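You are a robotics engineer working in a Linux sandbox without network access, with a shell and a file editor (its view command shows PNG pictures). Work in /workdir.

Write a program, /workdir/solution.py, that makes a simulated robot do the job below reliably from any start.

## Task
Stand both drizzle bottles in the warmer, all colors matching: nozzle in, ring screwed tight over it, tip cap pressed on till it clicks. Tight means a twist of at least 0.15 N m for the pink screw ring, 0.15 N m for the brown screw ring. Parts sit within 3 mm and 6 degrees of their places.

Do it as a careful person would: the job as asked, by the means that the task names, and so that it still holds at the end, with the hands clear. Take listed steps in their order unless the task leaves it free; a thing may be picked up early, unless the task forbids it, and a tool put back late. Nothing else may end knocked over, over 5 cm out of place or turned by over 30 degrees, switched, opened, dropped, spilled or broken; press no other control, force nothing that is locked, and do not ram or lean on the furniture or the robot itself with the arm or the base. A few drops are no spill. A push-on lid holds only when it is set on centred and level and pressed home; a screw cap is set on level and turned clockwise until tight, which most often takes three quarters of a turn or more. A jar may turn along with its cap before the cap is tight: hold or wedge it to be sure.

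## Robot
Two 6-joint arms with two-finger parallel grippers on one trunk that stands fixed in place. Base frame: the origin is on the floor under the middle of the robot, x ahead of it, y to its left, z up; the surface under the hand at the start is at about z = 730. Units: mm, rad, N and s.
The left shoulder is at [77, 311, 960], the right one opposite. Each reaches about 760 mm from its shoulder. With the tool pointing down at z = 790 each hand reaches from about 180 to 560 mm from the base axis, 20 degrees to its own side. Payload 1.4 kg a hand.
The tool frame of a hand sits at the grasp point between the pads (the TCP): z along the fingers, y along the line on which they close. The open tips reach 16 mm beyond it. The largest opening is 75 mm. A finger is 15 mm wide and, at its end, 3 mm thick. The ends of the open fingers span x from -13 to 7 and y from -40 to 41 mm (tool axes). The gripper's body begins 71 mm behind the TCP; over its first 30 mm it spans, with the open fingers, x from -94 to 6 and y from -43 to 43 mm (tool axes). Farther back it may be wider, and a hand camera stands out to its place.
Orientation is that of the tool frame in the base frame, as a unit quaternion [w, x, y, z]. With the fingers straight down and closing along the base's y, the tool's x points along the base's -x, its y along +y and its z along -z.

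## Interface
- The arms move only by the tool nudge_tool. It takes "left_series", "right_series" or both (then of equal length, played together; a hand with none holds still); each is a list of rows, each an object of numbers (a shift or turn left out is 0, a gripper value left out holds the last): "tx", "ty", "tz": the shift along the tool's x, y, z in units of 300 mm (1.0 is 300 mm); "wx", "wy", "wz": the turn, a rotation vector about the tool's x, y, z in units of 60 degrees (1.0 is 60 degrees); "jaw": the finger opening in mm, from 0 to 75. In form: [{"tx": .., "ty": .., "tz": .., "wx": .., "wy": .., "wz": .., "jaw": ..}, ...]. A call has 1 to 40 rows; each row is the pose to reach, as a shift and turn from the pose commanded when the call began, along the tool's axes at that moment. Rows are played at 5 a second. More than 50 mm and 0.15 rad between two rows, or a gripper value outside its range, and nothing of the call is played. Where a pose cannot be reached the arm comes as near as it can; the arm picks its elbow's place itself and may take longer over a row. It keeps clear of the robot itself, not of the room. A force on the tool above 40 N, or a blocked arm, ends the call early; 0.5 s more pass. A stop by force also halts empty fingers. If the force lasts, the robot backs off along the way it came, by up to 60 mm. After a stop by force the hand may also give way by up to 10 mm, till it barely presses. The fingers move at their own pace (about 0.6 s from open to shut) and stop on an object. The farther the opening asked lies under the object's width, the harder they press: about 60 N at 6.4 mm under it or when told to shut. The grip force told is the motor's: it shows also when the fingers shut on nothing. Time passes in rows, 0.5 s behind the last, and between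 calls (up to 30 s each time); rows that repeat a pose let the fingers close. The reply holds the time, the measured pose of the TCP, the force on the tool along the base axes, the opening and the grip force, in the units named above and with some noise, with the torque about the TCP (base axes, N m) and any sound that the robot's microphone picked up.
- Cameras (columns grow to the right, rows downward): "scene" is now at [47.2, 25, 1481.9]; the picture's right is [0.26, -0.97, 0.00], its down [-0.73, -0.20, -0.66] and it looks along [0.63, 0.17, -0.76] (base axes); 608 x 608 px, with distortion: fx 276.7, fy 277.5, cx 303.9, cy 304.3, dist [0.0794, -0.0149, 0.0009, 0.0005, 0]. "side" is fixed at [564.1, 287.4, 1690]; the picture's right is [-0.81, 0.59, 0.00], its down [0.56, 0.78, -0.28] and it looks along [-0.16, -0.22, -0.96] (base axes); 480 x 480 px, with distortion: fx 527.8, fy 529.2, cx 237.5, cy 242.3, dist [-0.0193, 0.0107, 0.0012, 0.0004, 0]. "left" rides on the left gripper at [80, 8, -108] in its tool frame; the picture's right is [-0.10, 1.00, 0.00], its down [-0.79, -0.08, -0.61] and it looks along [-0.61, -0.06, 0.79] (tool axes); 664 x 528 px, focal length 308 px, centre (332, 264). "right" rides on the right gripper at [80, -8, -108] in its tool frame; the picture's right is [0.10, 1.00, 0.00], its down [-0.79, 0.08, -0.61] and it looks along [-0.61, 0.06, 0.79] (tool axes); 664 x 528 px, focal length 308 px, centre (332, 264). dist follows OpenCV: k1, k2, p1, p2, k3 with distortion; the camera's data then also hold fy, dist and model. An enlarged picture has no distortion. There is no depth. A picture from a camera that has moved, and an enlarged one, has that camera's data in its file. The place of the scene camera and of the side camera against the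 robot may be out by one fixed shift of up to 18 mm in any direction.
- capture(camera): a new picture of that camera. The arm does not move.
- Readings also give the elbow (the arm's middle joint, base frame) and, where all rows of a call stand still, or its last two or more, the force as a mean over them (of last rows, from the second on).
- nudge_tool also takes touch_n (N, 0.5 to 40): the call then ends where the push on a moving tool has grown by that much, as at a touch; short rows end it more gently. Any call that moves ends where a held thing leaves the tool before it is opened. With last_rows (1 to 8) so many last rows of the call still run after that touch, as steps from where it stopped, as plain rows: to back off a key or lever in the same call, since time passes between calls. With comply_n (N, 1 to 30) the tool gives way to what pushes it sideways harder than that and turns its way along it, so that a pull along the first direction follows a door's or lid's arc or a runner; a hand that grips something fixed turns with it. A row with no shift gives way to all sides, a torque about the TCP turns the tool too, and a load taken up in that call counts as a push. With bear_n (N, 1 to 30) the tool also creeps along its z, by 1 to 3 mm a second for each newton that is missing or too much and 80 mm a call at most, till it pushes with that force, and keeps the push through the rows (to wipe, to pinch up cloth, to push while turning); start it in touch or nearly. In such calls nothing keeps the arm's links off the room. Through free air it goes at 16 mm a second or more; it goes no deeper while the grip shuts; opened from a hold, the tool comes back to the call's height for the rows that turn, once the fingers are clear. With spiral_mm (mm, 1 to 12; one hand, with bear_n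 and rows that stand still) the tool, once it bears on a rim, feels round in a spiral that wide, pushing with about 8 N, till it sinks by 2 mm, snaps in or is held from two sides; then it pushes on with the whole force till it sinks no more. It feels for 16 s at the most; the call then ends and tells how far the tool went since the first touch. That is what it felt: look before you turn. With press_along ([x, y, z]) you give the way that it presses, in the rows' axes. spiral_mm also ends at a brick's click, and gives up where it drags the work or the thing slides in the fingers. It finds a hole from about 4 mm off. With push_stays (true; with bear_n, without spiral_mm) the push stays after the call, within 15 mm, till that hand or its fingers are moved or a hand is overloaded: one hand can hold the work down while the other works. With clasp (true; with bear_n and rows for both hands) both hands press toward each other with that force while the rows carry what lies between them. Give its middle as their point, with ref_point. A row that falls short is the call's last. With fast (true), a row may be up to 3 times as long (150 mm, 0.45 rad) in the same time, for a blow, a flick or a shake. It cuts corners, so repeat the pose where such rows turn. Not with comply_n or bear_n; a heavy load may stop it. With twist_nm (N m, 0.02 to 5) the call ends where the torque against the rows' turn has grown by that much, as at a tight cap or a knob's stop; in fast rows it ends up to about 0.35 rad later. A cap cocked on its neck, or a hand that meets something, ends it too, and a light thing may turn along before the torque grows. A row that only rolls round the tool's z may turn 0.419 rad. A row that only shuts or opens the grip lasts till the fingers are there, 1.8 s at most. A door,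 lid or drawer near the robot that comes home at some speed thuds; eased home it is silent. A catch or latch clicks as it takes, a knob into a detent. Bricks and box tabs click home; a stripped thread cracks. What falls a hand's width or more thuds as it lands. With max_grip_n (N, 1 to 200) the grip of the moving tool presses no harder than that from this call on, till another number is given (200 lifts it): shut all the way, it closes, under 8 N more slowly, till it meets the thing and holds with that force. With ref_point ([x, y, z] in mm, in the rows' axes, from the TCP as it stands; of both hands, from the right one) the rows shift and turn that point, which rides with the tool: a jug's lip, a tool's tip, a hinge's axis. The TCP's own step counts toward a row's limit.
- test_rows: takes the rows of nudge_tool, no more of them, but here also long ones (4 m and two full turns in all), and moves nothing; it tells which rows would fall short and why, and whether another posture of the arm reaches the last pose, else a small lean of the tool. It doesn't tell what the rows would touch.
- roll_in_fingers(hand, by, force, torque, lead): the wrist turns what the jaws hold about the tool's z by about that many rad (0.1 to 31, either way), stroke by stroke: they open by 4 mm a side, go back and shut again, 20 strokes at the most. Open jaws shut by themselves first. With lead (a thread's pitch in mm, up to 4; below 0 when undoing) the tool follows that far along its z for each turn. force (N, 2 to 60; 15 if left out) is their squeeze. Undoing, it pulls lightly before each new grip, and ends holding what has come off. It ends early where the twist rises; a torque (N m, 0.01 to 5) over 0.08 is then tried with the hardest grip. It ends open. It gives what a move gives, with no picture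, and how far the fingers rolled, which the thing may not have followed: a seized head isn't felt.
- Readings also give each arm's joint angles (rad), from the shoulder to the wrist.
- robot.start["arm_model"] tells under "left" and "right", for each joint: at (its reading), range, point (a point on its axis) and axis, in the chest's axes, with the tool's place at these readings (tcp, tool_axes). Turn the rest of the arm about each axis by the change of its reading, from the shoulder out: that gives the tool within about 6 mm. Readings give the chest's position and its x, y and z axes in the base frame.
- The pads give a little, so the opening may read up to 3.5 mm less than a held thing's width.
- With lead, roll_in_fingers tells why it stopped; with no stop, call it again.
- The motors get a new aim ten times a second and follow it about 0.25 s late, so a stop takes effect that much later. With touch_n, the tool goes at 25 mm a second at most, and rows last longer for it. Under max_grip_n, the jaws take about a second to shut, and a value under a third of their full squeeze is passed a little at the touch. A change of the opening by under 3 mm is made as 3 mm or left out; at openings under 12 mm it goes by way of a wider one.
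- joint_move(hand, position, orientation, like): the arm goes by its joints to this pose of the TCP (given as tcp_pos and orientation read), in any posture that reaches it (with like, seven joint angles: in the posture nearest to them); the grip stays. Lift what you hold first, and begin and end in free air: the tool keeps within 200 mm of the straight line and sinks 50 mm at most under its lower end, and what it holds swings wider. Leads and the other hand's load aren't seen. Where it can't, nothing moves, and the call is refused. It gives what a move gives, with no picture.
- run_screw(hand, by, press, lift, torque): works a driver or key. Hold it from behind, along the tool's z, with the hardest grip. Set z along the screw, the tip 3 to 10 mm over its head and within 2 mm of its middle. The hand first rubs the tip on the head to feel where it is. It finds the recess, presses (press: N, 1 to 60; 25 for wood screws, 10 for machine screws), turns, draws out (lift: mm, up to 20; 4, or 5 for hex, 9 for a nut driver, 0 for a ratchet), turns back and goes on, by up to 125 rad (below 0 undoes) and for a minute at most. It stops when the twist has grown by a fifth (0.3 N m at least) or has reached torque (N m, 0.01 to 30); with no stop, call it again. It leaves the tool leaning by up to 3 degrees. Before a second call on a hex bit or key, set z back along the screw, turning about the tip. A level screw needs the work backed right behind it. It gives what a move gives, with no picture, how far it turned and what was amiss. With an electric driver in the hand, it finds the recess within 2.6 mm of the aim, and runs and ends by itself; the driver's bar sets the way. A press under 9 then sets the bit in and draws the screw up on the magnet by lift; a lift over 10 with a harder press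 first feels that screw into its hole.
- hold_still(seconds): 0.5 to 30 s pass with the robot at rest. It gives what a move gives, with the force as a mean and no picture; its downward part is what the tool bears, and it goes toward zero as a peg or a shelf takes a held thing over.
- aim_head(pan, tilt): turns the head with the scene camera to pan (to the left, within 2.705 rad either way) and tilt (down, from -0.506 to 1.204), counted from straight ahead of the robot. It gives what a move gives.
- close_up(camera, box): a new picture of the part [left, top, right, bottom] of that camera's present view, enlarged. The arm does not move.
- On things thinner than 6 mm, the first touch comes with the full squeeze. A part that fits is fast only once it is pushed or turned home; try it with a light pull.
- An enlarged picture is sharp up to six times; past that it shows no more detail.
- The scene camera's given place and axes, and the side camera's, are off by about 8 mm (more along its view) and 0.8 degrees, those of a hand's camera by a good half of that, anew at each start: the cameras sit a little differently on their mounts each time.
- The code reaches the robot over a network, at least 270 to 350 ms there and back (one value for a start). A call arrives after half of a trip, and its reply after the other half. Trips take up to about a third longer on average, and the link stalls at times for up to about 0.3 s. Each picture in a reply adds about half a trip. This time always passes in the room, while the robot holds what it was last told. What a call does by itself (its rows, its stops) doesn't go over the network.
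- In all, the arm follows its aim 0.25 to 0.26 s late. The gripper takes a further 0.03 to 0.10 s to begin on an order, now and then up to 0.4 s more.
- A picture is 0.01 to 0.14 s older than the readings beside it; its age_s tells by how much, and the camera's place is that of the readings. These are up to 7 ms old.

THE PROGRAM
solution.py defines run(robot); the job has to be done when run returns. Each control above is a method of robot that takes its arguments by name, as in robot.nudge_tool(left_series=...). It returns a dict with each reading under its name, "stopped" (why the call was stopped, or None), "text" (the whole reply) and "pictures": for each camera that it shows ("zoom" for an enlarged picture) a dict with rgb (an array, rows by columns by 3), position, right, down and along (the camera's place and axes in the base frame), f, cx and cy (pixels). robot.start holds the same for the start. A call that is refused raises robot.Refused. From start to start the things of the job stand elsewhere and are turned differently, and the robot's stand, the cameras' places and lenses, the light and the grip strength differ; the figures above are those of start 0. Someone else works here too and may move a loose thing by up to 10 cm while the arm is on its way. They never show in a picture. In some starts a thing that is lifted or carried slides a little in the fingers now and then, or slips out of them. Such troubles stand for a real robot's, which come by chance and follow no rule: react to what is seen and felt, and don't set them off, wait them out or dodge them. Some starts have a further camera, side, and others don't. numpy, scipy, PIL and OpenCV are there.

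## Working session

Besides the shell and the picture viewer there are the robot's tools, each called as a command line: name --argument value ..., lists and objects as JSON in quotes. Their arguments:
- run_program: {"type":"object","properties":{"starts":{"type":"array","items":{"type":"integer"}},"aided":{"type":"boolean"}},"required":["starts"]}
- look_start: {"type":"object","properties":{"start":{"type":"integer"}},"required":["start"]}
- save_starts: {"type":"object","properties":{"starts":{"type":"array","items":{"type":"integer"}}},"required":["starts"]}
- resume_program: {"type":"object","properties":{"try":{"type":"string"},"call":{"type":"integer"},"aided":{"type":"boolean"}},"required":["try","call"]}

Start 0 reads:
clock: 0.0
left_tcp_pos: [262.3, 461.6, 998.0]
left_orientation: [-0.003, -0.002, 1.0, 0.01]
left_ft_force: [0.1, 0.0, -0.3]
left_moment: [-0.03, -0.01, 0.02]
left_opening: 75.0
left_grasp_force: 0.0
left_joint angles: [-0.571, 0.08, 0.0, 1.672, 1.384, 1.59, -0.567]
left_elbow: [95.0, 322.1, 1222.9]
right_tcp_pos: [317.4, -100.2, 963.6]
right_orientation: [0.0, -0.003, 1.0, 0.008]
right_ft_force: [-0.4, 0.3, -0.3]
right_moment: [0.02, 0.01, 0.0]
right_opening: 75.0
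right_grasp_force: 0.1
right_joint angles: [0.579, 0.337, 0.0, 1.494, 1.3, 1.557, 0.574]
right_elbow: [150.1, -241.0, 1208.9]
chest position: [-0.0, 0.0, 959.8]
chest axes: [[1.0, 0.0, 0.0], [0.0, 1.0, 0.0], [0.0, 0.0, 1.0]]
head pan, tilt: [0.262, 0.857]
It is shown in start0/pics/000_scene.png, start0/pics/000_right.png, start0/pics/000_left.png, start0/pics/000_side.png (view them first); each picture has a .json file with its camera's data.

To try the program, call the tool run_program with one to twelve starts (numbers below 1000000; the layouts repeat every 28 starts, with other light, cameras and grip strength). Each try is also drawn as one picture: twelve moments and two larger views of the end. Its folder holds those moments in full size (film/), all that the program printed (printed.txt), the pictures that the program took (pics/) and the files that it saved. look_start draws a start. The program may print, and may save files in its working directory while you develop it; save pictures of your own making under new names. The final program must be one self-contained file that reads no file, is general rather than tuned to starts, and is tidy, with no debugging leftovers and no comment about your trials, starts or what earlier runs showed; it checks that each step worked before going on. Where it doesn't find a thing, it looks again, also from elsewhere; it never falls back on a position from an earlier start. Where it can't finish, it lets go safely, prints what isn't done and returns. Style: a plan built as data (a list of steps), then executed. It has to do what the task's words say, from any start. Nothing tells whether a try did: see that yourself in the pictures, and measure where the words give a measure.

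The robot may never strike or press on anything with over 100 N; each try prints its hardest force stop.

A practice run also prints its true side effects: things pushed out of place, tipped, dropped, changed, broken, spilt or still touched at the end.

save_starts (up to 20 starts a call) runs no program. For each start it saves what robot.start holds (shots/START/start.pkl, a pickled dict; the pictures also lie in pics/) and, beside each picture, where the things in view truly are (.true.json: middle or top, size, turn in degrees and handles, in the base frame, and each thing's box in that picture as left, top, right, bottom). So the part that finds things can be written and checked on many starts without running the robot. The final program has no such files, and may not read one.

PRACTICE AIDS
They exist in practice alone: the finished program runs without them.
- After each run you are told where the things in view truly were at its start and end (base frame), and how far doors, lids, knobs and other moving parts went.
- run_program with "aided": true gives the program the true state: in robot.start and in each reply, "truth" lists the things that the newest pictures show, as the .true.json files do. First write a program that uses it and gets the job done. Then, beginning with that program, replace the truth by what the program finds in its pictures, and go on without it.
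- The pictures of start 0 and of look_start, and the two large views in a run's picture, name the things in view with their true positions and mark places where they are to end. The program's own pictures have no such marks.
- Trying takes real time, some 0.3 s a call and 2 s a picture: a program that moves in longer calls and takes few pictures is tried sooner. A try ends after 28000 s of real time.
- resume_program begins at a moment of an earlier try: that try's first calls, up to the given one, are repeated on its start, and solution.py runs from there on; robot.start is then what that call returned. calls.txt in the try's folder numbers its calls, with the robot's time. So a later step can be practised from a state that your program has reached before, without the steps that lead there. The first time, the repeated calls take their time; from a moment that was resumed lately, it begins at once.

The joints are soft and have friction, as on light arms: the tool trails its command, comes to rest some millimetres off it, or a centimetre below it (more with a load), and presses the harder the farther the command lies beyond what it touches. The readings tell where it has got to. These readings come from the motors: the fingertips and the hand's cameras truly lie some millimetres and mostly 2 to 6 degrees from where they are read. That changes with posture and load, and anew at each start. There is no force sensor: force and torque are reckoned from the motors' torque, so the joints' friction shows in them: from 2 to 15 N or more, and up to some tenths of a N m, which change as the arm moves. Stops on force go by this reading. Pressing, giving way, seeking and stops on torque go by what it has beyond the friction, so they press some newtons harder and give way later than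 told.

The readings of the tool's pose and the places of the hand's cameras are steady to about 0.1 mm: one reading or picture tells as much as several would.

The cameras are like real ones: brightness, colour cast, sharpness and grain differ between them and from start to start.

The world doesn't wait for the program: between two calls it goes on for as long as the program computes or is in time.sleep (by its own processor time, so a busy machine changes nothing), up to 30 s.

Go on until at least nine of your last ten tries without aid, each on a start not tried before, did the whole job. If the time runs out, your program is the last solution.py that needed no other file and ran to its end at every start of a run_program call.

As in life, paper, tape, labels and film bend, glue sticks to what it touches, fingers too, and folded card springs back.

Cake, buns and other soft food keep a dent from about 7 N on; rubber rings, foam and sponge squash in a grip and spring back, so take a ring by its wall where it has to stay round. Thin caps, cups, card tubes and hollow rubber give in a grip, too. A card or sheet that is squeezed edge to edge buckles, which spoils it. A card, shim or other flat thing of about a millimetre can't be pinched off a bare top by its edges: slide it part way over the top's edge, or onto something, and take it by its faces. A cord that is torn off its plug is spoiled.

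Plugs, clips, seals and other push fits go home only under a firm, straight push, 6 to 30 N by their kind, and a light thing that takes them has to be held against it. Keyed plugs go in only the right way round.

```bash
cd /workdir; ls -laR . | head -50; cat start0/pics/*.json; nproc; free -g; python3 -c "import cv2, scipy, numpy; print(cv2.__version__, scipy.__version__, numpy.__version__)"
```

```text
.:
total 16
drwxr-xr-x  4 agent agent 4096 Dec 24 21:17 .
drwxr-xr-x 22 root  root  4096 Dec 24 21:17 ..
drwxr-xr-x  2 agent agent 4096 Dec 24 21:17 pics
drwxr-xr-x  3 agent agent 4096 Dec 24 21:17 start0

./pics:
total 8
drwxr-xr-x 2 agent agent 4096 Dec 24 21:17 .
drwxr-xr-x 4 agent agent 4096 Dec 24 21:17 ..

./start0:
total 12
drwxr-xr-x 3 agent agent 4096 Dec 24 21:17 .
drwxr-xr-x 4 agent agent 4096 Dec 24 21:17 ..
drwxr-xr-x 2 agent agent 4096 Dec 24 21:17 pics

./start0/pics:
total 1592
drwxr-xr-x 2 agent agent   4096 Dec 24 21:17 .
drwxr-xr-x 3 agent agent   4096 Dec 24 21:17 ..
-rw-r--r-- 1 agent agent    196 Jan  1  1970 000_left.json
-rw-r--r-- 1 agent agent 348275 Jan  1  1970 000_left.png
-rw-r--r-- 1 agent agent    196 Jan  1  1970 000_right.json
-rw-r--r-- 1 agent agent 468866 Jan  1  1970 000_right.png
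-rw-r--r-- 1 agent agent    271 Jan  1  1970 000_scene.json
-rw-r--r-- 1 agent agent 507570 Jan  1  1970 000_scene.png
-rw-r--r-- 1 agent agent    273 Jan  1  1970 000_side.json
-rw-r--r-- 1 agent agent 270909 Jan  1  1970 000_side.png
{"position": [182.2, 467.7, 1105.2], "right": [0.0946, 0.9953, 0.0193], "down": [0.7905, -0.0869, 0.6063], "along": [0.6052, -0.0421, -0.7949], "f": 307.6, "cx": 332.0, "cy": 264.0, "age_s": 0.05}{"position": [238.7, -110.8, 1071.4], "right": [-0.1016, 0.9947, 0.0156], "down": [0.7862, 0.0707, 0.6139], "along": [0.6095, 0.0747, -0.7892], "f": 307.6, "cx": 332.0, "cy": 264.0, "age_s": 0.03}{"position": [47.2, 25.0, 1481.9], "right": [0.2586, -0.966, 0.0], "down": [-0.7296, -0.1953, -0.6554], "along": [0.6331, 0.1695, -0.7553], "f": 276.7, "cx": 303.9, "cy": 304.3, "fy": 277.5, "dist": [0.0794, -0.0149, 0.0009, 0.0005, 0], "model": "radial", "age_s": 0.046}{"position": [564.1, 287.4, 1690.0], "right": [-0.8098, 0.5867, 0.0], "down": [0.564, 0.7786, -0.2751], "along": [-0.1614, -0.2228, -0.9614], "f": 527.8, "cx": 237.5, "cy": 242.3, "fy": 529.2, "dist": [-0.0193, 0.0107, 0.0012, 0.0004, 0], "model": "radial", "age_s": 0.023}2
               total        used        free      shared  buff/cache   available
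Mem:               3           0           3           0           0           3
Swap:              0           0           0
4.12.0 1.16.1 2.3.5
```

View /workdir/start0/pics/000_scene.png

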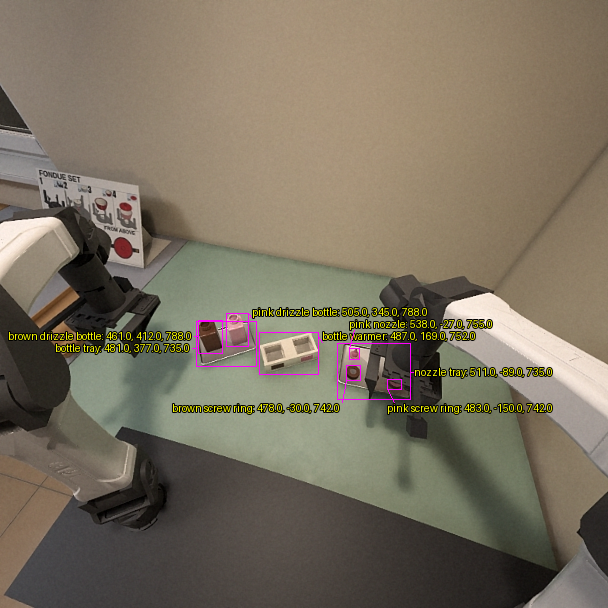

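View /workdir/start0/pics/000_right.png

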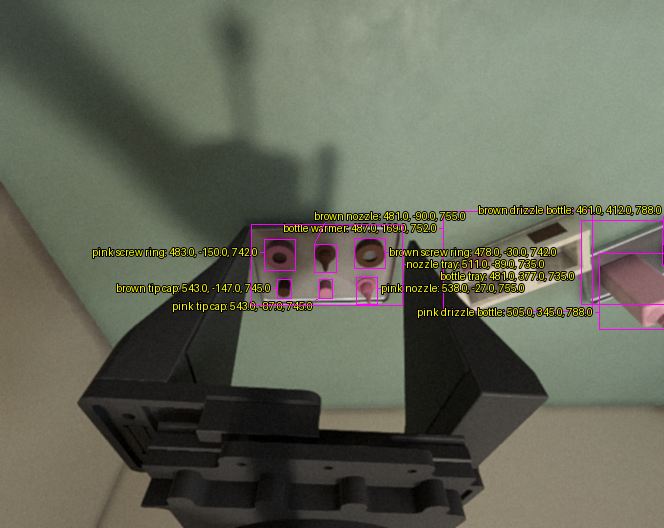

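View /workdir/start0/pics/000_left.png

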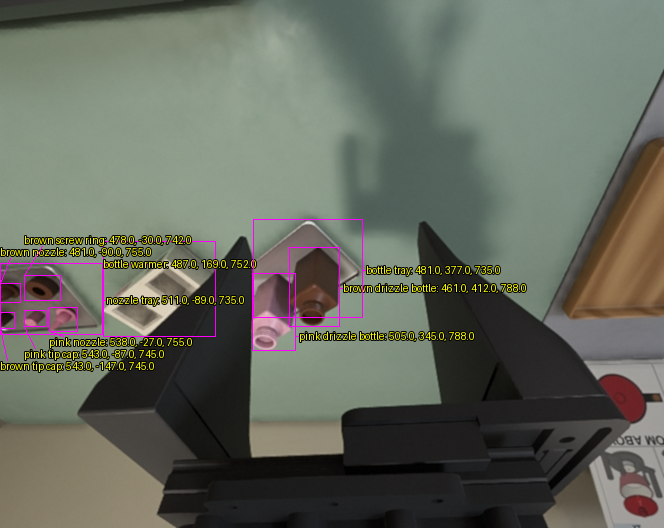

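View /workdir/start0/pics/000_side.png

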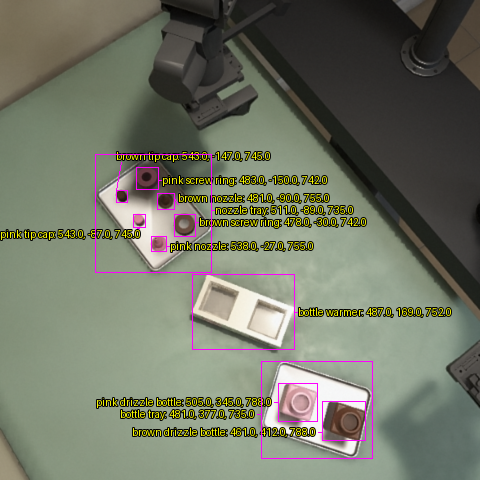

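save_starts --starts '[0,1,2,3,4,5,6,7,8,9,10,11,12,13,14,15,16,17,18,19]'

```text
shots/0: start.pkl, pics/000_scene.true.json, pics/000_right.true.json, pics/000_left.true.json, pics/000_side.true.json
shots/1: start.pkl, pics/000_scene.true.json, pics/000_right.true.json, pics/000_left.true.json, pics/000_side.true.json
shots/2: start.pkl, pics/000_scene.true.json, pics/000_right.true.json, pics/000_left.true.json, pics/000_side.true.json
shots/3: start.pkl, pics/000_scene.true.json, pics/000_right.true.json, pics/000_left.true.json, pics/000_side.true.json
shots/4: start.pkl, pics/000_scene.true.json, pics/000_right.true.json, pics/000_left.true.json, pics/000_side.true.json
shots/5: start.pkl, pics/000_scene.true.json, pics/000_right.true.json, pics/000_left.true.json, pics/000_side.true.json
shots/6: start.pkl, pics/000_scene.true.json, pics/000_right.true.json, pics/000_left.true.json, pics/000_side.true.json
shots/7: start.pkl, pics/000_scene.true.json, pics/000_right.true.json, pics/000_left.true.json, pics/000_side.true.json
shots/8: start.pkl, pics/000_scene.true.json, pics/000_right.true.json, pics/000_left.true.json, pics/000_side.true.json
shots/9: start.pkl, pics/000_scene.true.json, pics/000_right.true.json, pics/000_left.true.json, pics/000_side.true.json
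shots/10: start.pkl, pics/000_scene.true.json, pics/000_right.true.json, pics/000_left.true.json, pics/000_side.true.json
shots/11: start.pkl, pics/000_scene.true.json, pics/000_right.true.json, pics/000_left.true.json, pics/000_side.true.json
shots/12: start.pkl, pics/000_scene.true.json, pics/000_right.true.json, pics/000_left.true.json, pics/000_side.true.json
shots/13: start.pkl, pics/000_scene.true.json, pics/000_right.true.json, pics/000_left.true.json, pics/000_side.true.json
shots/14: start.pkl, pics/000_scene.true.json, pics/000_right.true.json, pics/000_left.true.json, pics/000_side.true.json
shots/15: start.pkl, pics/000_scene.true.json, pics/000_right.true.json, pics/000_left.true.json, pics/000_side.true.json
shots/16: start.pkl, pics/000_scene.true.json, pics/000_right.true.json, pics/000_left.true.json, pics/000_side.true.json
shots/17: start.pkl, pics/000_scene.true.json, pics/000_right.true.json, pics/000_left.true.json, pics/000_side.true.json
shots/18: start.pkl, pics/000_scene.true.json, pics/000_right.true.json, pics/000_left.true.json, pics/000_side.true.json
shots/19: start.pkl, pics/000_scene.true.json, pics/000_right.true.json, pics/000_left.true.json, pics/000_side.true.json
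```

look_start --start 1

```text
clock: 0.0
left_tcp_pos: [257.7, 466.4, 961.4]
left_orientation: [-0.008, -0.004, 1.0, 0.006]
left_ft_force: [1.1, 0.4, -0.1]
left_moment: [0.02, 0.0, 0.01]
left_opening: 74.9
left_grasp_force: 0.0
left_joint angles: [-0.593, 0.091, 0.0, 1.808, 1.25, 1.588, -0.586]
left_elbow: [95.9, 324.1, 1223.0]
right_tcp_pos: [310.8, -106.8, 988.0]
right_orientation: [-0.012, -0.003, 1.0, -0.002]
right_ft_force: [0.2, -0.2, -0.6]
right_moment: [-0.01, 0.02, 0.0]
right_opening: 74.9
right_grasp_force: 0.1
right_joint angles: [0.576, 0.332, 0.0, 1.408, 1.422, 1.56, 0.571]
right_elbow: [148.8, -241.9, 1210.3]
chest position: [-0.0, -0.1, 960.1]
chest axes: [[1.0, 0.0, 0.0], [0.0, 1.0, 0.0], [0.0, 0.0, 1.0]]
head pan, tilt: [0.283, 0.764]
pictures: runs/002_start1/pics/000_scene.png, runs/002_start1/pics/000_right.png, runs/002_start1/pics/000_left.png, runs/002_start1/pics/000_side.png
```

```bash
cd /workdir; ls shots/0 shots/0/pics; for c in scene side left right; do python3 -m json.tool shots/0/pics/000_$c.true.json | tr -d ' \n'; echo; echo; done; python3 -c "
import pickle
d=pickle.load(open('shots/0/start.pkl','rb'))
for k,v in d.items():
    if k=='pictures':
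        for c,p in v.items(): print(c,{a:(b.shape if a=='rgb' else b) for a,b in p.items()})
    else: print(k,repr(v))
"
```

```text
shots/0:
pics
start.pkl

shots/0/pics:
000_left.json
000_left.png
000_left.true.json
000_right.json
000_right.png
000_right.true.json
000_scene.json
000_scene.png
000_scene.true.json
000_side.json
000_side.png
000_side.true.json
{"time_s":0.0,"things":[{"name":"bottlewarmer","centre":[487.0,169.0,752.0],"size":[164.0,74.0,45.0],"yaw":123.0,"tilt":0,"foot_top_z":[730.0,775.0],"box":[259,332,318,374]},{"name":"pinkdrizzlebottle","centre":[505.0,345.0,788.0],"size":[48.0,48.0,108.0],"yaw":-54.0,"tilt":0,"foot_top_z":[734.0,842.0],"box":[226,313,248,346]},{"name":"pinknozzle","centre":[538.0,-27.0,755.0],"size":[30.0,30.0,43.0],"yaw":92.0,"tilt":0,"foot_top_z":[734.0,777.0],"box":[349,348,359,359]},{"name":"browndrizzlebottle","centre":[461.0,412.0,788.0],"size":[48.0,48.0,108.0],"yaw":-54.0,"tilt":0,"foot_top_z":[734.0,842.0],"box":[198,320,222,353]},{"name":"brownnozzle","centre":[481.0,-90.0,755.0],"size":[30.0,30.0,43.0],"yaw":92.0,"tilt":0,"foot_top_z":[734.0,777.0]},{"name":"pinkscrewring","centre":[483.0,-150.0,742.0],"size":[39.0,39.0,16.0],"yaw":92.0,"tilt":0,"foot_top_z":[734.0,750.0],"box":[387,379,401,389]},{"name":"pinktipcap","centre":[543.0,-87.0,745.0],"size":[19.0,19.0,22.0],"yaw":92.0,"tilt":0,"foot_top_z":[734.0,755.0]},{"name":"brownscrewring","centre":[478.0,-30.0,742.0],"size":[39.0,39.0,16.0],"yaw":92.0,"tilt":0,"foot_top_z":[734.0,750.0],"box":[346,365,360,380]},{"name":"browntipcap","centre":[543.0,-147.0,745.0],"size":[19.0,19.0,22.0],"yaw":92.0,"tilt":0,"foot_top_z":[734.0,755.0]},{"name":"nozzletray","centre":[511.0,-89.0,735.0],"size":[200.0,140.0,11.0],"yaw":-88.0,"tilt":0,"foot_top_z":[730.0,741.0],"box":[337,343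,410,399]},{"name":"bottletray","centre":[481.0,377.0,735.0],"size":[170.0,120.0,11.0],"yaw":-54.0,"tilt":0,"foot_top_z":[730.0,741.0],"box":[196,321,256,366]}]}

{"time_s":0.0,"things":[{"name":"bottlewarmer","centre":[487.0,169.0,752.0],"size":[164.0,74.0,45.0],"yaw":123.0,"tilt":0,"foot_top_z":[730.0,775.0],"box":[192,274,294,349]},{"name":"pinkdrizzlebottle","centre":[505.0,345.0,788.0],"size":[48.0,48.0,108.0],"yaw":-54.0,"tilt":0,"foot_top_z":[734.0,842.0],"box":[278,383,317,421]},{"name":"pinknozzle","centre":[538.0,-27.0,755.0],"size":[30.0,30.0,43.0],"yaw":92.0,"tilt":0,"foot_top_z":[734.0,777.0],"box":[151,236,166,251]},{"name":"browndrizzlebottle","centre":[461.0,412.0,788.0],"size":[48.0,48.0,108.0],"yaw":-54.0,"tilt":0,"foot_top_z":[734.0,842.0],"box":[322,401,365,440]},{"name":"brownnozzle","centre":[481.0,-90.0,755.0],"size":[30.0,30.0,43.0],"yaw":92.0,"tilt":0,"foot_top_z":[734.0,777.0],"box":[157,193,174,209]},{"name":"pinkscrewring","centre":[483.0,-150.0,742.0],"size":[39.0,39.0,16.0],"yaw":92.0,"tilt":0,"foot_top_z":[734.0,750.0],"box":[136,167,158,189]},{"name":"pinktipcap","centre":[543.0,-87.0,745.0],"size":[19.0,19.0,22.0],"yaw":92.0,"tilt":0,"foot_top_z":[734.0,755.0],"box":[133,214,145,227]},{"name":"brownscrewring","centre":[478.0,-30.0,742.0],"size":[39.0,39.0,16.0],"yaw":92.0,"tilt":0,"foot_top_z":[734.0,750.0],"box":[174,214,195,236]},{"name":"browntipcap","centre":[543.0,-147.0,745.0],"size":[19.0,19.0,22.0],"yaw":92.0,"tilt":0,"foot_top_z":[734.0,755.0],"box":[116,190,127,202]},{"name":"nozzletray","centre":[511.0,-89.0,735.0],"size":[200.0,140.0,11.0],"yaw":-88.0,"tilt":0,"foot_top_z":[730.0,741.0],"box":[95,154,211,272]},{"name":"bottletray","centre":[481.0,377.0,735.0],"size":[170.0,120.0,11.0],"yaw":-54.0,"tilt":0,"foot_top_z":[730.0,741.0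],"box":[261,361,372,458]}]}

{"time_s":0.0,"things":[{"name":"bottlewarmer","centre":[487.0,169.0,752.0],"size":[164.0,74.0,45.0],"yaw":123.0,"tilt":0,"foot_top_z":[730.0,775.0],"box":[103,241,215,336]},{"name":"pinkdrizzlebottle","centre":[505.0,345.0,788.0],"size":[48.0,48.0,108.0],"yaw":-54.0,"tilt":0,"foot_top_z":[734.0,842.0],"box":[252,273,295,350]},{"name":"pinknozzle","centre":[538.0,-27.0,755.0],"size":[30.0,30.0,43.0],"yaw":92.0,"tilt":0,"foot_top_z":[734.0,777.0],"box":[49,307,77,331]},{"name":"browndrizzlebottle","centre":[461.0,412.0,788.0],"size":[48.0,48.0,108.0],"yaw":-54.0,"tilt":0,"foot_top_z":[734.0,842.0],"box":[289,247,339,326]},{"name":"brownnozzle","centre":[481.0,-90.0,755.0],"size":[30.0,30.0,43.0],"yaw":92.0,"tilt":0,"foot_top_z":[734.0,777.0],"box":[0,283,20,302]},{"name":"pinkscrewring","centre":[483.0,-150.0,742.0],"size":[39.0,39.0,16.0],"yaw":92.0,"tilt":0,"foot_top_z":[734.0,750.0]},{"name":"pinktipcap","centre":[543.0,-87.0,745.0],"size":[19.0,19.0,22.0],"yaw":92.0,"tilt":0,"foot_top_z":[734.0,755.0],"box":[24,310,46,326]},{"name":"brownscrewring","centre":[478.0,-30.0,742.0],"size":[39.0,39.0,16.0],"yaw":92.0,"tilt":0,"foot_top_z":[734.0,750.0],"box":[24,275,60,300]},{"name":"browntipcap","centre":[543.0,-147.0,745.0],"size":[19.0,19.0,22.0],"yaw":92.0,"tilt":0,"foot_top_z":[734.0,755.0],"box":[0,312,14,328]},{"name":"nozzletray","centre":[511.0,-89.0,735.0],"size":[200.0,140.0,11.0],"yaw":-88.0,"tilt":0,"foot_top_z":[730.0,741.0],"box":[0,263,102,334]},{"name":"bottletray","centre":[481.0,377.0,735.0],"size":[170.0,120.0,11.0],"yaw":-54.0,"tilt":0,"foot_top_z":[730.0,741.0],"box":[253,219,362,317]}]}

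{"time_s":0.0,"things":[{"name":"bottlewarmer","centre":[487.0,169.0,752.0],"size":[164.0,74.0,45.0],"yaw":123.0,"tilt":0,"foot_top_z":[730.0,775.0],"box":[443,211,592,311]},{"name":"pinkdrizzlebottle","centre":[505.0,345.0,788.0],"size":[48.0,48.0,108.0],"yaw":-54.0,"tilt":0,"foot_top_z":[734.0,842.0],"box":[599,253,664,329]},{"name":"pinknozzle","centre":[538.0,-27.0,755.0],"size":[30.0,30.0,43.0],"yaw":92.0,"tilt":0,"foot_top_z":[734.0,777.0],"box":[356,277,377,304]},{"name":"browndrizzlebottle","centre":[461.0,412.0,788.0],"size":[48.0,48.0,108.0],"yaw":-54.0,"tilt":0,"foot_top_z":[734.0,842.0],"box":[662,244,664,265]},{"name":"brownnozzle","centre":[481.0,-90.0,755.0],"size":[30.0,30.0,43.0],"yaw":92.0,"tilt":0,"foot_top_z":[734.0,777.0],"box":[314,244,336,272]},{"name":"pinkscrewring","centre":[483.0,-150.0,742.0],"size":[39.0,39.0,16.0],"yaw":92.0,"tilt":0,"foot_top_z":[734.0,750.0],"box":[264,239,295,270]},{"name":"pinktipcap","centre":[543.0,-87.0,745.0],"size":[19.0,19.0,22.0],"yaw":92.0,"tilt":0,"foot_top_z":[734.0,755.0],"box":[319,279,332,298]},{"name":"brownscrewring","centre":[478.0,-30.0,742.0],"size":[39.0,39.0,16.0],"yaw":92.0,"tilt":0,"foot_top_z":[734.0,750.0],"box":[354,238,385,268]},{"name":"browntipcap","centre":[543.0,-147.0,745.0],"size":[19.0,19.0,22.0],"yaw":92.0,"tilt":0,"foot_top_z":[734.0,755.0],"box":[277,279,291,298]},{"name":"nozzletray","centre":[511.0,-89.0,735.0],"size":[200.0,140.0,11.0],"yaw":-88.0,"tilt":0,"foot_top_z":[730.0,741.0],"box":[251,224,402,305]},{"name":"bottletray","centre":[481.0,377.0,735.0],"size":[170.0,120.0,11.0],"yaw":-54.0,"tilt":0,"foot_top_z":[730.0,741.0],"box":[581,220,664,304]}]}

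stopped None
text 'clock: 0.0\nleft_tcp_pos: [262.3, 461.6, 998.0]\nleft_orientation: [-0.003, -0.002, 1.0, 0.01]\nleft_ft_force: [0.1, 0.0, -0.3]\nleft_moment: [-0.03, -0.01, 0.02]\nleft_opening: 75.0\nleft_grasp_force: 0.0\nleft_joint angles: [-0.571, 0.08, 0.0, 1.672, 1.384, 1.59, -0.567]\nleft_elbow: [95.0, 322.1, 1222.9]\nright_tcp_pos: [317.4, -100.2, 963.6]\nright_orientation: [0.0, -0.003, 1.0, 0.008]\nright_ft_force: [-0.4, 0.3, -0.3]\nright_moment: [0.02, 0.01, 0.0]\nright_opening: 75.0\nright_grasp_force: 0.1\nright_joint angles: [0.579, 0.337, 0.0, 1.494, 1.3, 1.557, 0.574]\nright_elbow: [150.1, -241.0, 1208.9]\nchest position: [-0.0, 0.0, 959.8]\nchest axes: [[1.0, 0.0, 0.0], [0.0, 1.0, 0.0], [0.0, 0.0, 1.0]]\nhead pan, tilt: [0.262, 0.857]'
clock 0.0
left_tcp_pos [262.3, 461.6, 998.0]
left_orientation [-0.003, -0.002, 1.0, 0.01]
left_ft_force [0.1, 0.0, -0.3]
left_moment [-0.03, -0.01, 0.02]
left_opening 75.0
left_grasp_force 0.0
left_joint angles [-0.571, 0.08, 0.0, 1.672, 1.384, 1.59, -0.567]
left_elbow [95.0, 322.1, 1222.9]
right_tcp_pos [317.4, -100.2, 963.6]
right_orientation [0.0, -0.003, 1.0, 0.008]
right_ft_force [-0.4, 0.3, -0.3]
right_moment [0.02, 0.01, 0.0]
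right_opening 75.0
right_grasp_force 0.1
right_joint angles [0.579, 0.337, 0.0, 1.494, 1.3, 1.557, 0.574]
right_elbow [150.1, -241.0, 1208.9]
chest position [-0.0, 0.0, 959.8]
chest axes [[1.0, 0.0, 0.0], [0.0, 1.0, 0.0], [0.0, 0.0, 1.0]]
head pan, tilt [0.262, 0.857]
scene {'position': array([  47.2,   25. , 1481.9]), 'right': array([ 0.2586, -0.966 ,  0.    ]), 'down': array([-0.7296, -0.1953, -0.6554]), 'along': array([ 0.6331,  0.1695, -0.7553]), 'f': 276.7, 'cx': 303.9, 'cy': 304.3, 'fy': 277.5, 'dist': array([ 0.0794, -0.0149,  0.0009,  0.0005,  0.    ]), 'model': 'radial', 'age_s': 0.046, 'rgb': (608, 608, 3)}
right {'position': array([ 238.7, -110.8, 1071.4]), 'right': array([-0.1016,  0.9947,  0.0156]), 'down': array([0.7862, 0.0707, 0.6139]), 'along': array([ 0.6095,  0.0747, -0.7892]), 'f': 307.6, 'cx': 332.0, 'cy': 264.0, 'age_s': 0.03, 'rgb': (528, 664, 3)}
left {'position': array([ 182.2,  467.7, 1105.2]), 'right': array([0.0946, 0.9953, 0.0193]), 'down': array([ 0.7905, -0.0869,  0.6063]), 'along': array([ 0.6052, -0.0421, -0.7949]), 'f': 307.6, 'cx': 332.0, 'cy': 264.0, 'age_s': 0.05, 'rgb': (528, 664, 3)}
side {'position': array([ 564.1,  287.4, 1690. ]), 'right': array([-0.8098,  0.5867,  0.    ]), 'down': array([ 0.564 ,  0.7786, -0.2751]), 'along': array([-0.1614, -0.2228, -0.9614]), 'f': 527.8, 'cx': 237.5, 'cy': 242.3, 'fy': 529.2, 'dist': array([-0.0193,  0.0107,  0.0012,  0.0004,  0.    ]), 'model': 'radial', 'age_s': 0.023, 'rgb': (480, 480, 3)}
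arm_model {'left': {'at': [-0.57055, 0.08046, 0.0, 1.67133, 1.3837, 1.59052, -0.56688], 'range': [[-2.58309, 3.01942], [-1.53589, 2.05949], [0.0, 0.0], [0.03491, 3.05433], [-1.53589, 1.53589], [0.03491, 3.10669], [-2.05949, 2.05949]], 'point': [[60.0, 300.0, -40.9], [76.8, 310.8, 0.0], [76.8, 310.8, 0.0], [94.7, 322.3, 263.1], [306.6, 458.2, 278.0], [340.2, 479.8, 204.3], [306.8, 459.2, 168.8]], 'axis': [[0.0, 0.0, -1.0], [-0.5401, 0.8416, 0.0], [0.0, 0.0, 0.0], [-0.5401, 0.8416, 0.0], [-0.5401, 0.8416, 0.0], [0.8416, 0.5401, 0.0061], [0.0055, -0.0198, 0.9998]], 'slides': [False, False, False, False, False, False, False], 'tcp': [262.1, 461.6, 38.0], 'tool_axes': [[-1.0, -0.0037, 0.0055], [-0.0036, 0.9998, 0.0199], [-0.0055, 0.0198, -0.9998]]}, 'right': {'at': [0.5798, 0.33737, 0.0, 1.4947, 1.30079, 1.55771, 0.57491], 'range': [[-2.58309, 3.01942], [-1.53589, 2.05949], [0.0, 0.0], [0.03491, 3.05433], [-1.53589, 1.53589], [0.03491, 3.10669], [-2.05949, 2.05949]], 'point': [[60.0, -300.0, -40.9], [76.7, -289.0, 0.0], [76.7, -289.0, 0.0], [149.8, -241.1, 249.1], [360.8, -103.0, 243.8], [394.4, -81.0, 170.2], [361.3, -102.1, 134.5]], 'axis': [[0.0, 0.0, 1.0], [-0.5479, 0.8365, 0.0], [0.0, 0.0, 0.0], [-0.5479, 0.8365, 0.0], [-0.5479, 0.8365, 0.0], [-0.8365, -0.5479, -0.0088], [0.0001, 0.0158, -0.9999]], 'slides': [False, False, False, False, False, False, False], 'tcp': [317.4, -100.2, 3.5], 'tool_axes': [[-1.0, -0.0051, -0.0002], [-0.0051, 0.9999, 0.0158], [0.0001, 0.0158, -0.9999]]}}
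```

View /workdir/runs/002_start1/pics/000_scene.png

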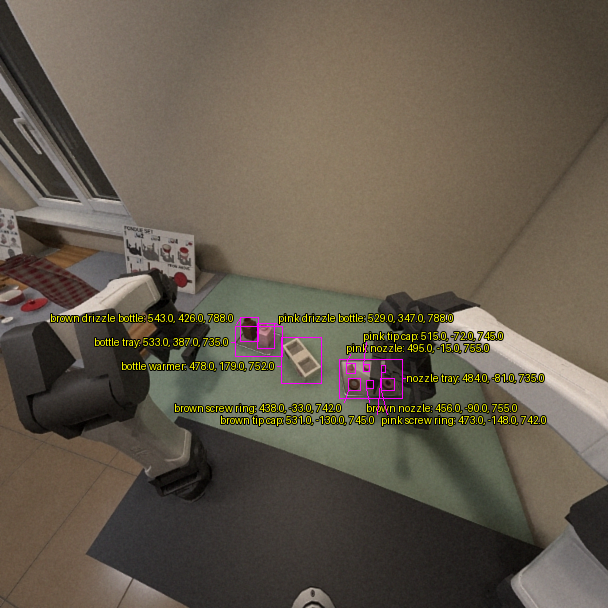

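save_starts --starts '[20,21,22,23,24,25,26,27,28,29,30,31,32,33,34,35,36,37,38,39]'

```text
shots/20: start.pkl, pics/000_scene.true.json, pics/000_right.true.json, pics/000_left.true.json, pics/000_side.true.json
shots/21: start.pkl, pics/000_scene.true.json, pics/000_right.true.json, pics/000_left.true.json, pics/000_side.true.json
shots/22: start.pkl, pics/000_scene.true.json, pics/000_right.true.json, pics/000_left.true.json, pics/000_side.true.json
shots/23: start.pkl, pics/000_scene.true.json, pics/000_right.true.json, pics/000_left.true.json, pics/000_side.true.json
shots/24: start.pkl, pics/000_scene.true.json, pics/000_right.true.json, pics/000_left.true.json, pics/000_side.true.json
shots/25: start.pkl, pics/000_scene.true.json, pics/000_right.true.json, pics/000_left.true.json, pics/000_side.true.json
shots/26: start.pkl, pics/000_scene.true.json, pics/000_right.true.json, pics/000_left.true.json, pics/000_side.true.json
shots/27: start.pkl, pics/000_scene.true.json, pics/000_right.true.json, pics/000_left.true.json, pics/000_side.true.json
shots/28: start.pkl, pics/000_scene.true.json, pics/000_right.true.json, pics/000_left.true.json, pics/000_side.true.json
shots/29: start.pkl, pics/000_scene.true.json, pics/000_right.true.json, pics/000_left.true.json, pics/000_side.true.json
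shots/30: start.pkl, pics/000_scene.true.json, pics/000_right.true.json, pics/000_left.true.json, pics/000_side.true.json
shots/31: start.pkl, pics/000_scene.true.json, pics/000_right.true.json, pics/000_left.true.json, pics/000_side.true.json
shots/32: start.pkl, pics/000_scene.true.json, pics/000_right.true.json, pics/000_left.true.json, pics/000_side.true.json
shots/33: start.pkl, pics/000_scene.true.json, pics/000_right.true.json, pics/000_left.true.json, pics/000_side.true.json
shots/34: start.pkl, pics/000_scene.true.json, pics/000_right.true.json, pics/000_left.true.json, pics/000_side.true.json
shots/35: start.pkl, pics/000_scene.true.json, pics/000_right.true.json, pics/000_left.true.json, pics/000_side.true.json
shots/36: start.pkl, pics/000_scene.true.json, pics/000_right.true.json, pics/000_left.true.json, pics/000_side.true.json
shots/37: start.pkl, pics/000_scene.true.json, pics/000_right.true.json, pics/000_left.true.json, pics/000_side.true.json
shots/38: start.pkl, pics/000_scene.true.json, pics/000_right.true.json, pics/000_left.true.json, pics/000_side.true.json
shots/39: start.pkl, pics/000_scene.true.json, pics/000_right.true.json, pics/000_left.true.json, pics/000_side.true.json
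```

```bash
cd /workdir; mkdir -p dev; cat > dev/tab.py <<'E'
import json,glob,pickle,os
for s in range(40):
    T={}
    for f in glob.glob(f'shots/{s}/pics/*.true.json'):
        for t in json.load(open(f))['things']: T[t['name']]=t
    d=pickle.load(open(f'shots/{s}/start.pkl','rb'))
    def g(n):
        t=T.get(n)
        return '-' if t is None else '%4d,%4d/%4d'%(t['centre'][0],t['centre'][1],t['yaw'])
    print(s,'side' if 'side' in d['pictures'] else '    ',T['bottle warmer']['foot_top_z'],'W',g('bottle warmer'),'BT',g('bottle tray'),'pB',g('pink drizzle bottle'),'bB',g('brown drizzle bottle'),'NT',g('nozzle tray'), d['left_tcp_pos'],d['right_tcp_pos'],d['head pan, tilt'])
print()
for s in range(40):
    T={}
    for f in glob.glob(f'shots/{s}/pics/*.true.json'):
        for t in json.load(open(f))['things']: T[t['name']]=t
    print(s,' '.join('%s %4d,%4d'%(n[0]+n.split()[-1][0],T[n]['centre'][0],T[n]['centre'][1]) for n in ['pink nozzle','brown nozzle','pink screw ring','brown screw ring','pink tip cap','brown tip cap'] if n in T), len(T), set(tuple(t['size']) for t in T.values()).__len__(), sorted(set(T)-{'pink nozzle','brown nozzle','pink screw ring','brown screw ring','pink tip cap','brown tip cap','bottle warmer','bottle tray','nozzle tray','pink drizzle bottle','brown drizzle bottle'}))
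sz={}
for s in range(40):
    for f in glob.glob(f'shots/{s}/pics/*.true.json'):
        for t in json.load(open(f))['things']: sz.setdefault(t['name'],set()).add(tuple(t['size'])+tuple(t['foot_top_z']))
print(sz)
E
python3 dev/tab.py
```

```text
0 side [730.0, 775.0] W  487, 169/ 123 BT  481, 377/ -54 pB  505, 345/ -54 bB  461, 412/ -54 NT  511, -89/ -88 [262.3, 461.6, 998.0] [317.4, -100.2, 963.6] [0.262, 0.857]
1 side [730.0, 775.0] W  478, 179/  50 BT  533, 387/ -96 pB  529, 347/ -96 bB  543, 426/ -96 NT  484, -81/ -73 [257.7, 466.4, 961.4] [310.8, -106.8, 988.0] [0.283, 0.764]
2 side [730.0, 775.0] W  530, 132/ -20 BT  487, 368/-120 pB  467, 334/-120 bB  512, 400/-120 NT  496, -51/ -90 [259.4, 466.2, 1019.4] [317.5, -99.6, 963.7] [0.403, 0.834]
3 side [730.0, 775.0] W  507, 165/ 179 BT  533, 417/ -91 pB  532, 377/ -91 bB  539, 457/ -91 NT  495,-107/ -93 [264.4, 455.9, 961.2] [303.7, -139.0, 984.1] [0.347, 1.108]
4 side [730.0, 775.0] W  513, 113/-179 BT  499, 412/-103 pB  490, 373/-103 bB  513, 450/-103 NT  497,-108/ -89 [273.4, 451.1, 960.6] [305.0, -133.4, 963.0] [0.201, 0.955]
5 side [730.0, 775.0] W  476, 122/ 162 BT  486, 386/ -68 pB  502, 349/ -68 bB  476, 424/ -68 NT  490, -83/ -85 [306.7, 135.0, 991.9] [341.3, -198.3, 962.8] [0.297, 0.942]
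6 side [730.0, 775.0] W  476, 203/-160 BT  516, 418/ -80 pB  523, 378/ -80 bB  515, 458/ -80 NT  485, -85/ -72 [352.5, 181.3, 963.4] [319.4, -106.2, 963.2] [0.401, 0.97]
7 side [730.0, 775.0] W  456, 162/ -76 BT  521, 356/ -84 pB  525, 317/ -84 bB  521, 397/ -84 NT  499,-100/ -69 [263.2, 456.8, 992.8] [354.3, -175.5, 962.2] [0.18, 0.976]
8 side [730.0, 775.0] W  528, 164/ 140 BT  517, 423/ -91 pB  517, 383/ -91 bB  522, 463/ -91 NT  497, -68/ -81 [258.9, 468.6, 961.3] [262.4, -80.9, 1016.3] [0.326, 0.981]
9 side [730.0, 775.0] W  525, 141/  36 BT  509, 373/ -86 pB  511, 333/ -86 bB  511, 413/ -86 NT  509,-158/-113 [270.5, 53.3, 963.6] [287.3, -168.6, 1004.5] [0.25, 1.023]
10 side [730.0, 775.0] W  498, 191/-179 BT - pB  514, 378/ -79 bB  504, 458/ -79 NT  520, -89/ -80 [298.7, 147.7, 1028.6] [315.7, -110.9, 963.4] [0.227, 0.96]
11 side [730.0, 775.0] W  512, 120/ -78 BT  532, 325/ -83 pB  537, 285/ -83 bB  532, 365/ -83 NT  523,-101/ -87 [270.4, 450.8, 961.2] [310.1, -121.6, 990.3] [0.045, 1.143]
12 side [730.0, 775.0] W  473, 180/ -80 BT  486, 409/ -85 pB  490, 369/ -85 bB  487, 449/ -85 NT  484,-109/ -85 [358.1, 177.2, 964.5] [345.4, -183.1, 964.8] [0.311, 1.005]
13 side [730.0, 775.0] W  457, 178/-147 BT  477, 368/ -72 pB  489, 330/ -72 bB  469, 408/ -72 NT  496, -94/ -93 [349.7, 182.4, 963.5] [258.8, -88.5, 1018.4] [0.232, 0.997]
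14 side [730.0, 775.0] W  531, 102/  -3 BT  504, 357/-115 pB  487, 321/-115 bB  526, 391/-115 NT  484,-122/ -83 [276.9, 445.7, 961.0] [339.0, -202.7, 962.9] [0.066, 0.843]
15 side [730.0, 775.0] W  500, 171/ 152 BT  470, 392/-113 pB  454, 355/-113 bB  490, 427/-113 NT  488,-101/ -81 [300.3, 145.6, 1001.8] [309.5, -123.9, 1005.4] [0.257, 0.988]
16 side [730.0, 775.0] W  454, 175/ -40 BT  494, 403/-104 pB  484, 364/-104 bB  508, 440/-104 NT  496, -99/ -96 [297.3, 150.3, 1021.0] [304.9, -127.8, 965.2] [0.209, 0.988]
17 side [730.0, 775.0] W  532, 146/ -99 BT  476, 350/-107 pB  465, 312/-107 bB  493, 387/-107 NT  511, -65/ -84 [305.5, 140.4, 987.1] [312.8, -124.2, 962.0] [0.372, 0.909]
18 side [730.0, 775.0] W  452, 157/ 151 BT  494, 364/ -71 pB  507, 327/ -71 bB  486, 404/ -71 NT  504, -76/ -92 [296.2, 159.8, 1013.3] [350.9, -183.4, 961.9] [0.295, 0.99]
19 side [730.0, 775.0] W  489, 122/ -69 BT  503, 363/ -84 pB  507, 323/ -84 bB  504, 403/ -84 NT  495,-125/ -87 [276.2, 445.2, 960.6] [288.5, -158.7, 1024.6] [0.12, 1.155]
20 side [730.0, 775.0] W  452, 178/ -67 BT - pB  549, 382/ -87 bB  550, 462/ -87 NT  482, -94/ -84 [255.9, 87.7, 984.8] [252.9, -98.9, 1009.0] [0.237, 0.976]
21 side [730.0, 775.0] W  453, 176/-150 BT  497, 405/ -82 pB  503, 365/ -82 bB  496, 445/ -82 NT  499, -80/ -86 [262.5, 465.8, 961.0] [305.4, -134.8, 963.1] [0.236, 0.805]
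22 side [730.0, 775.0] W  503, 149/ -60 BT  530, 376/ -87 pB  532, 336/ -87 bB  532, 416/ -87 NT  498,-100/ -84 [268.0, 455.3, 961.7] [351.7, -178.9, 962.8] [0.326, 1.045]
23 side [730.0, 775.0] W  449, 204/ 163 BT - pB  537, 381/ -74 bB  519, 459/ -74 NT  493, -71/ -69 [289.6, 164.0, 1023.4] [309.6, -126.4, 963.5] [0.213, 0.974]
24 side [730.0, 775.0] W  514,  87/-165 BT  526, 287/ -84 pB  530, 247/ -84 bB  527, 327/ -84 NT  501,-197/ -80 [287.8, 421.5, 959.8] [338.2, -203.8, 985.7] [0.119, 1.108]
25 side [730.0, 775.0] W  487, 159/ -92 BT  460, 382/ -86 pB  463, 342/ -86 bB  463, 422/ -86 NT  501, -70/ -97 [301.1, 143.9, 963.4] [300.9, -142.0, 997.2] [0.244, 0.993]
26 side [730.0, 775.0] W  444, 148/-174 BT  504, 348/ -67 pB  519, 311/ -67 bB  493, 387/ -67 NT  496, -94/ -94 [303.8, 136.2, 963.6] [317.4, -106.6, 964.1] [0.162, 1.004]
27 side [730.0, 775.0] W  527, 154/  86 BT  477, 397/-107 pB  465, 358/-107 bB  494, 433/-107 NT  506, -56/ -91 [257.3, 470.1, 960.4] [316.7, -113.6, 963.2] [0.412, 1.114]
28 side [730.0, 775.0] W  487, 169/ 123 BT  481, 377/ -54 pB  505, 345/ -54 bB  461, 412/ -54 NT  511, -89/ -88 [306.8, 128.7, 985.2] [292.2, -160.6, 1011.0] [0.302, 0.887]
29 side [730.0, 775.0] W  478, 179/  50 BT  533, 387/ -96 pB  529, 347/ -96 bB  542, 426/ -96 NT  484, -81/ -73 [258.3, 464.8, 983.6] [298.1, -139.5, 963.2] [0.349, 1.065]
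30 side [730.0, 775.0] W  530, 132/ -20 BT  487, 368/-120 pB  467, 334/-120 bB  512, 400/-120 NT  496, -51/ -90 [257.6, 465.7, 961.3] [350.5, -180.4, 963.3] [0.36, 0.908]
31 side [730.0, 775.0] W  507, 165/ 179 BT  533, 417/ -91 pB  532, 377/ -91 bB  539, 457/ -91 NT  495,-107/ -93 [267.9, 457.0, 960.9] [303.1, -140.3, 963.4] [0.23, 1.171]
32 side [730.0, 775.0] W  513, 113/-179 BT  499, 412/-103 pB  491, 373/-103 bB  513, 450/-103 NT  496,-108/ -89 [271.2, 448.1, 961.4] [301.5, -142.6, 963.2] [0.208, 0.988]
33 side [730.0, 775.0] W  476, 122/ 162 BT  486, 386/ -68 pB  502, 349/ -68 bB  476, 424/ -68 NT  490, -83/ -85 [266.4, 457.4, 981.7] [311.6, -118.0, 963.4] [0.344, 0.833]
34 side [730.0, 775.0] W  476, 203/-160 BT  517, 417/ -80 pB  523, 378/ -80 bB  515, 458/ -80 NT  485, -85/ -72 [257.1, 467.3, 1008.6] [317.6, -104.0, 963.6] [0.311, 1.056]
35 side [730.0, 775.0] W  456, 162/ -76 BT  521, 356/ -84 pB  525, 317/ -84 bB  521, 397/ -84 NT  499,-100/ -69 [263.6, 457.5, 960.4] [302.2, -141.0, 1025.6] [0.155, 0.89]
36 side [730.0, 775.0] W  528, 164/ 140 BT  517, 423/ -91 pB  516, 383/ -91 bB  522, 463/ -91 NT  497, -68/ -81 [262.8, 467.4, 987.8] [299.2, -144.7, 962.6] [0.314, 0.913]
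37 side [730.0, 775.0] W  525, 141/  36 BT - pB  511, 333/ -86 bB  511, 413/ -86 NT  509,-158/-113 [270.8, 52.6, 963.3] [298.5, -148.1, 1010.4] [0.154, 0.981]
38 side [730.0, 775.0] W  498, 191/-179 BT  507, 417/ -79 pB  514, 378/ -79 bB  504, 458/ -79 NT  520, -89/ -80 [297.1, 149.8, 999.9] [259.8, -79.3, 998.5] [0.393, 0.932]
39 side [730.0, 775.0] W  512, 120/ -78 BT  532, 325/ -83 pB  537, 285/ -83 bB  532, 365/ -83 NT  523,-101/ -87 [268.4, 451.3, 1010.6] [375.3, -204.5, 963.2] [0.3, 0.845]

0 pn  538, -27 bn  481, -90 pr  483,-150 br  478, -30 pc  543, -87 bc  543,-147 11 7 []
1 pn  495, -15 bn  456, -90 pr  473,-148 br  438, -33 pc  515, -72 bc  531,-130 11 7 []
2 pn  526,   8 bn  466, -51 pr  466,-111 br  466,   9 pc  528, -52 bc  526,-112 11 7 []
3 pn  528, -49 bn  465,-106 pr  462,-166 br  468, -46 pc  527,-109 bc  522,-168 11 7 []
4 pn  525, -48 bn  467,-109 pr  468,-169 br  465, -49 pc  529,-107 bc  528,-167 11 7 []
5 pn  515, -20 bn  460, -85 pr  465,-145 br  455, -25 pc  522, -80 bc  525,-140 11 7 []
6 pn  495, -19 bn  456, -94 pr  474,-152 br  438, -37 pc  515, -76 bc  531,-133 11 7 []
7 pn  506, -33 bn  471,-110 pr  493,-166 br  450, -54 pc  529, -88 bc  549,-145 11 7 []
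8 pn  518,  -4 bn  467, -73 pr  477,-132 br  458, -14 pc  529, -63 bc  536,-123 11 7 []
9 pn  560,-115 bn  481,-146 pr  458,-201 br  505, -91 pc  538,-170 bc  513,-225 11 7 []
10 pn  539, -24 bn  491, -94 pr  501,-153 br  480, -35 pc  552, -83 bc  560,-142 10 6 []
11 pn  550, -40 bn  493,-103 pr  496,-163 br  490, -43 pc  555,-100 bc  556,-160 11 7 []
12 pn  508, -46 bn  454,-111 pr  460,-171 br  449, -52 pc  516,-106 bc  519,-166 11 7 []
13 pn  529, -36 bn  466, -93 pr  462,-153 br  469, -33 pc  527, -96 bc  522,-156 11 7 []
14 pn  507, -58 bn  455,-125 pr  462,-185 br  447, -66 pc  516,-118 bc  522,-177 11 7 []
15 pn  508, -37 bn  458,-105 pr  467,-164 br  449, -46 pc  519, -96 bc  526,-155 11 7 []
16 pn  532, -42 bn  466, -96 pr  460,-156 br  472, -37 pc  528,-102 bc  520,-162 11 7 []
17 pn  535,  -3 bn  482, -69 pr  488,-128 br  475,  -9 pc  543, -62 bc  548,-122 11 7 []
18 pn  536, -17 bn  474, -75 pr  471,-135 br  476, -15 pc  536, -77 bc  531,-137 11 7 []
19 pn  521, -63 bn  465,-127 pr  468,-187 br  461, -67 pc  527,-123 bc  528,-183 11 7 []
20 pn  505, -31 bn  452, -97 pr  459,-157 br  445, -37 pc  514, -90 bc  518,-150 10 6 []
21 pn  525, -19 bn  469, -82 pr  473,-142 br  465, -23 pc  531, -78 bc  533,-138 11 7 []
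22 pn  522, -37 bn  468,-103 pr  474,-162 br  463, -43 pc  530, -97 bc  534,-156 11 7 []
23 pn  500,  -4 bn  466, -82 pr  487,-138 br  444, -26 pc  523, -59 bc  543,-116 10 6 []
24 pn  520,-132 bn  472,-202 pr  482,-261 br  461,-143 pc  533,-191 bc  541,-251 11 7 []
25 pn  538, -14 bn  472, -66 pr  465,-126 br  479,  -7 pc  533, -74 bc  524,-133 11 7 []
26 pn  531, -36 bn  466, -92 pr  462,-151 br  471, -32 pc  528, -96 bc  521,-156 11 7 []
27 pn  537,   4 bn  476, -56 pr  475,-116 br  477,   4 pc  538, -56 bc  535,-116 11 7 []
28 pn  538, -27 bn  481, -90 pr  483,-150 br  478, -30 pc  543, -87 bc  543,-147 11 7 []
29 pn  495, -15 bn  456, -90 pr  473,-147 br  438, -33 pc  515, -72 bc  531,-130 11 7 []
30 pn  526,   8 bn  466, -51 pr  466,-111 br  466,   9 pc  528, -52 bc  526,-112 11 7 []
31 pn  528, -49 bn  465,-106 pr  462,-166 br  468, -46 pc  527,-109 bc  522,-168 11 7 []
32 pn  525, -48 bn  466,-109 pr  468,-169 br  465, -49 pc  528,-108 bc  528,-168 11 7 []
33 pn  515, -20 bn  460, -85 pr  465,-145 br  455, -25 pc  522, -80 bc  525,-140 11 7 []
34 pn  495, -19 bn  456, -95 pr  474,-152 br  438, -37 pc  515, -76 bc  531,-134 11 7 []
35 pn  506, -33 bn  471,-110 pr  493,-166 br  450, -54 pc  529, -88 bc  549,-145 11 7 []
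36 pn  518,  -4 bn  467, -73 pr  477,-132 br  458, -13 pc  529, -63 bc  536,-123 11 7 []
37 pn  560,-114 bn  482,-146 pr  458,-201 br  505, -91 pc  538,-170 bc  513,-225 10 6 []
38 pn  539, -24 bn  491, -94 pr  501,-153 br  480, -35 pc  552, -83 bc  560,-142 11 7 []
39 pn  550, -40 bn  493,-103 pr  496,-163 br  490, -43 pc  555,-100 bc  556,-160 11 7 []
{'bottle warmer': {(164.0, 74.0, 45.0, 730.0, 775.0)}, 'pink drizzle bottle': {(48.0, 48.0, 108.0, 734.0, 842.0)}, 'pink nozzle': {(30.0, 30.0, 43.0, 734.0, 777.0)}, 'brown drizzle bottle': {(48.0, 48.0, 108.0, 734.0, 842.0)}, 'brown nozzle': {(30.0, 30.0, 43.0, 734.0, 777.0)}, 'pink screw ring': {(39.0, 39.0, 16.0, 734.0, 750.0)}, 'pink tip cap': {(19.0, 19.0, 22.0, 734.0, 755.0)}, 'brown screw ring': {(39.0, 39.0, 16.0, 734.0, 750.0)}, 'brown tip cap': {(19.0, 19.0, 22.0, 734.0, 755.0)}, 'nozzle tray': {(200.0, 140.0, 11.0, 730.0, 741.0)}, 'bottle tray': {(170.0, 120.0, 11.0, 730.0, 741.0)}}
```

```bash
cd /workdir; cat > dev/mont.py <<'E'
import sys,cv2,numpy as np
def mont(files,out,cols=3,scale=1.0,crop=None):
    ims=[]
    for f in files:
        im=cv2.imread(f) if isinstance(f,str) else f
        if crop: im=im[crop[1]:crop[3],crop[0]:crop[2]]
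        if scale!=1: im=cv2.resize(im,None,fx=scale,fy=scale,interpolation=cv2.INTER_AREA if scale<1 else cv2.INTER_CUBIC)
        if isinstance(f,str): cv2.putText(im,'/'.join(f.split('/')[-3:]),(3,12),0,0.4,(0,255,255),1)
        ims.append(im)
    h=max(i.shape[0] for i in ims); w=max(i.shape[1] for i in ims)
    rows=(len(ims)+cols-1)//cols
    M=np.zeros((rows*h,cols*w,3),np.uint8)
    for k,i in enumerate(ims): M[k//cols*h:k//cols*h+i.shape[0],k%cols*w:k%cols*w+i.shape[1]]=i
    cv2.imwrite(out,M)
if __name__=='__main__':
    mont(sys.argv[4:],sys.argv[1],int(sys.argv[2]),float(sys.argv[3]))
E
python3 dev/mont.py dev/m1.png 4 0.7 shots/{1,2,3,4,5,6,7,8,9,10,11,12}/pics/000_scene.png; python3 dev/mont.py dev/m2.png 4 0.7 shots/{1,2,3,4,5,6,7,8,9,10,11,12}/pics/000_right.png;python3 dev/mont.py dev/m3.png 4 0.8 shots/{1,2,3,4,5,6,7,8,9,10,11,12}/pics/000_side.png
```

```text
(no output)
```

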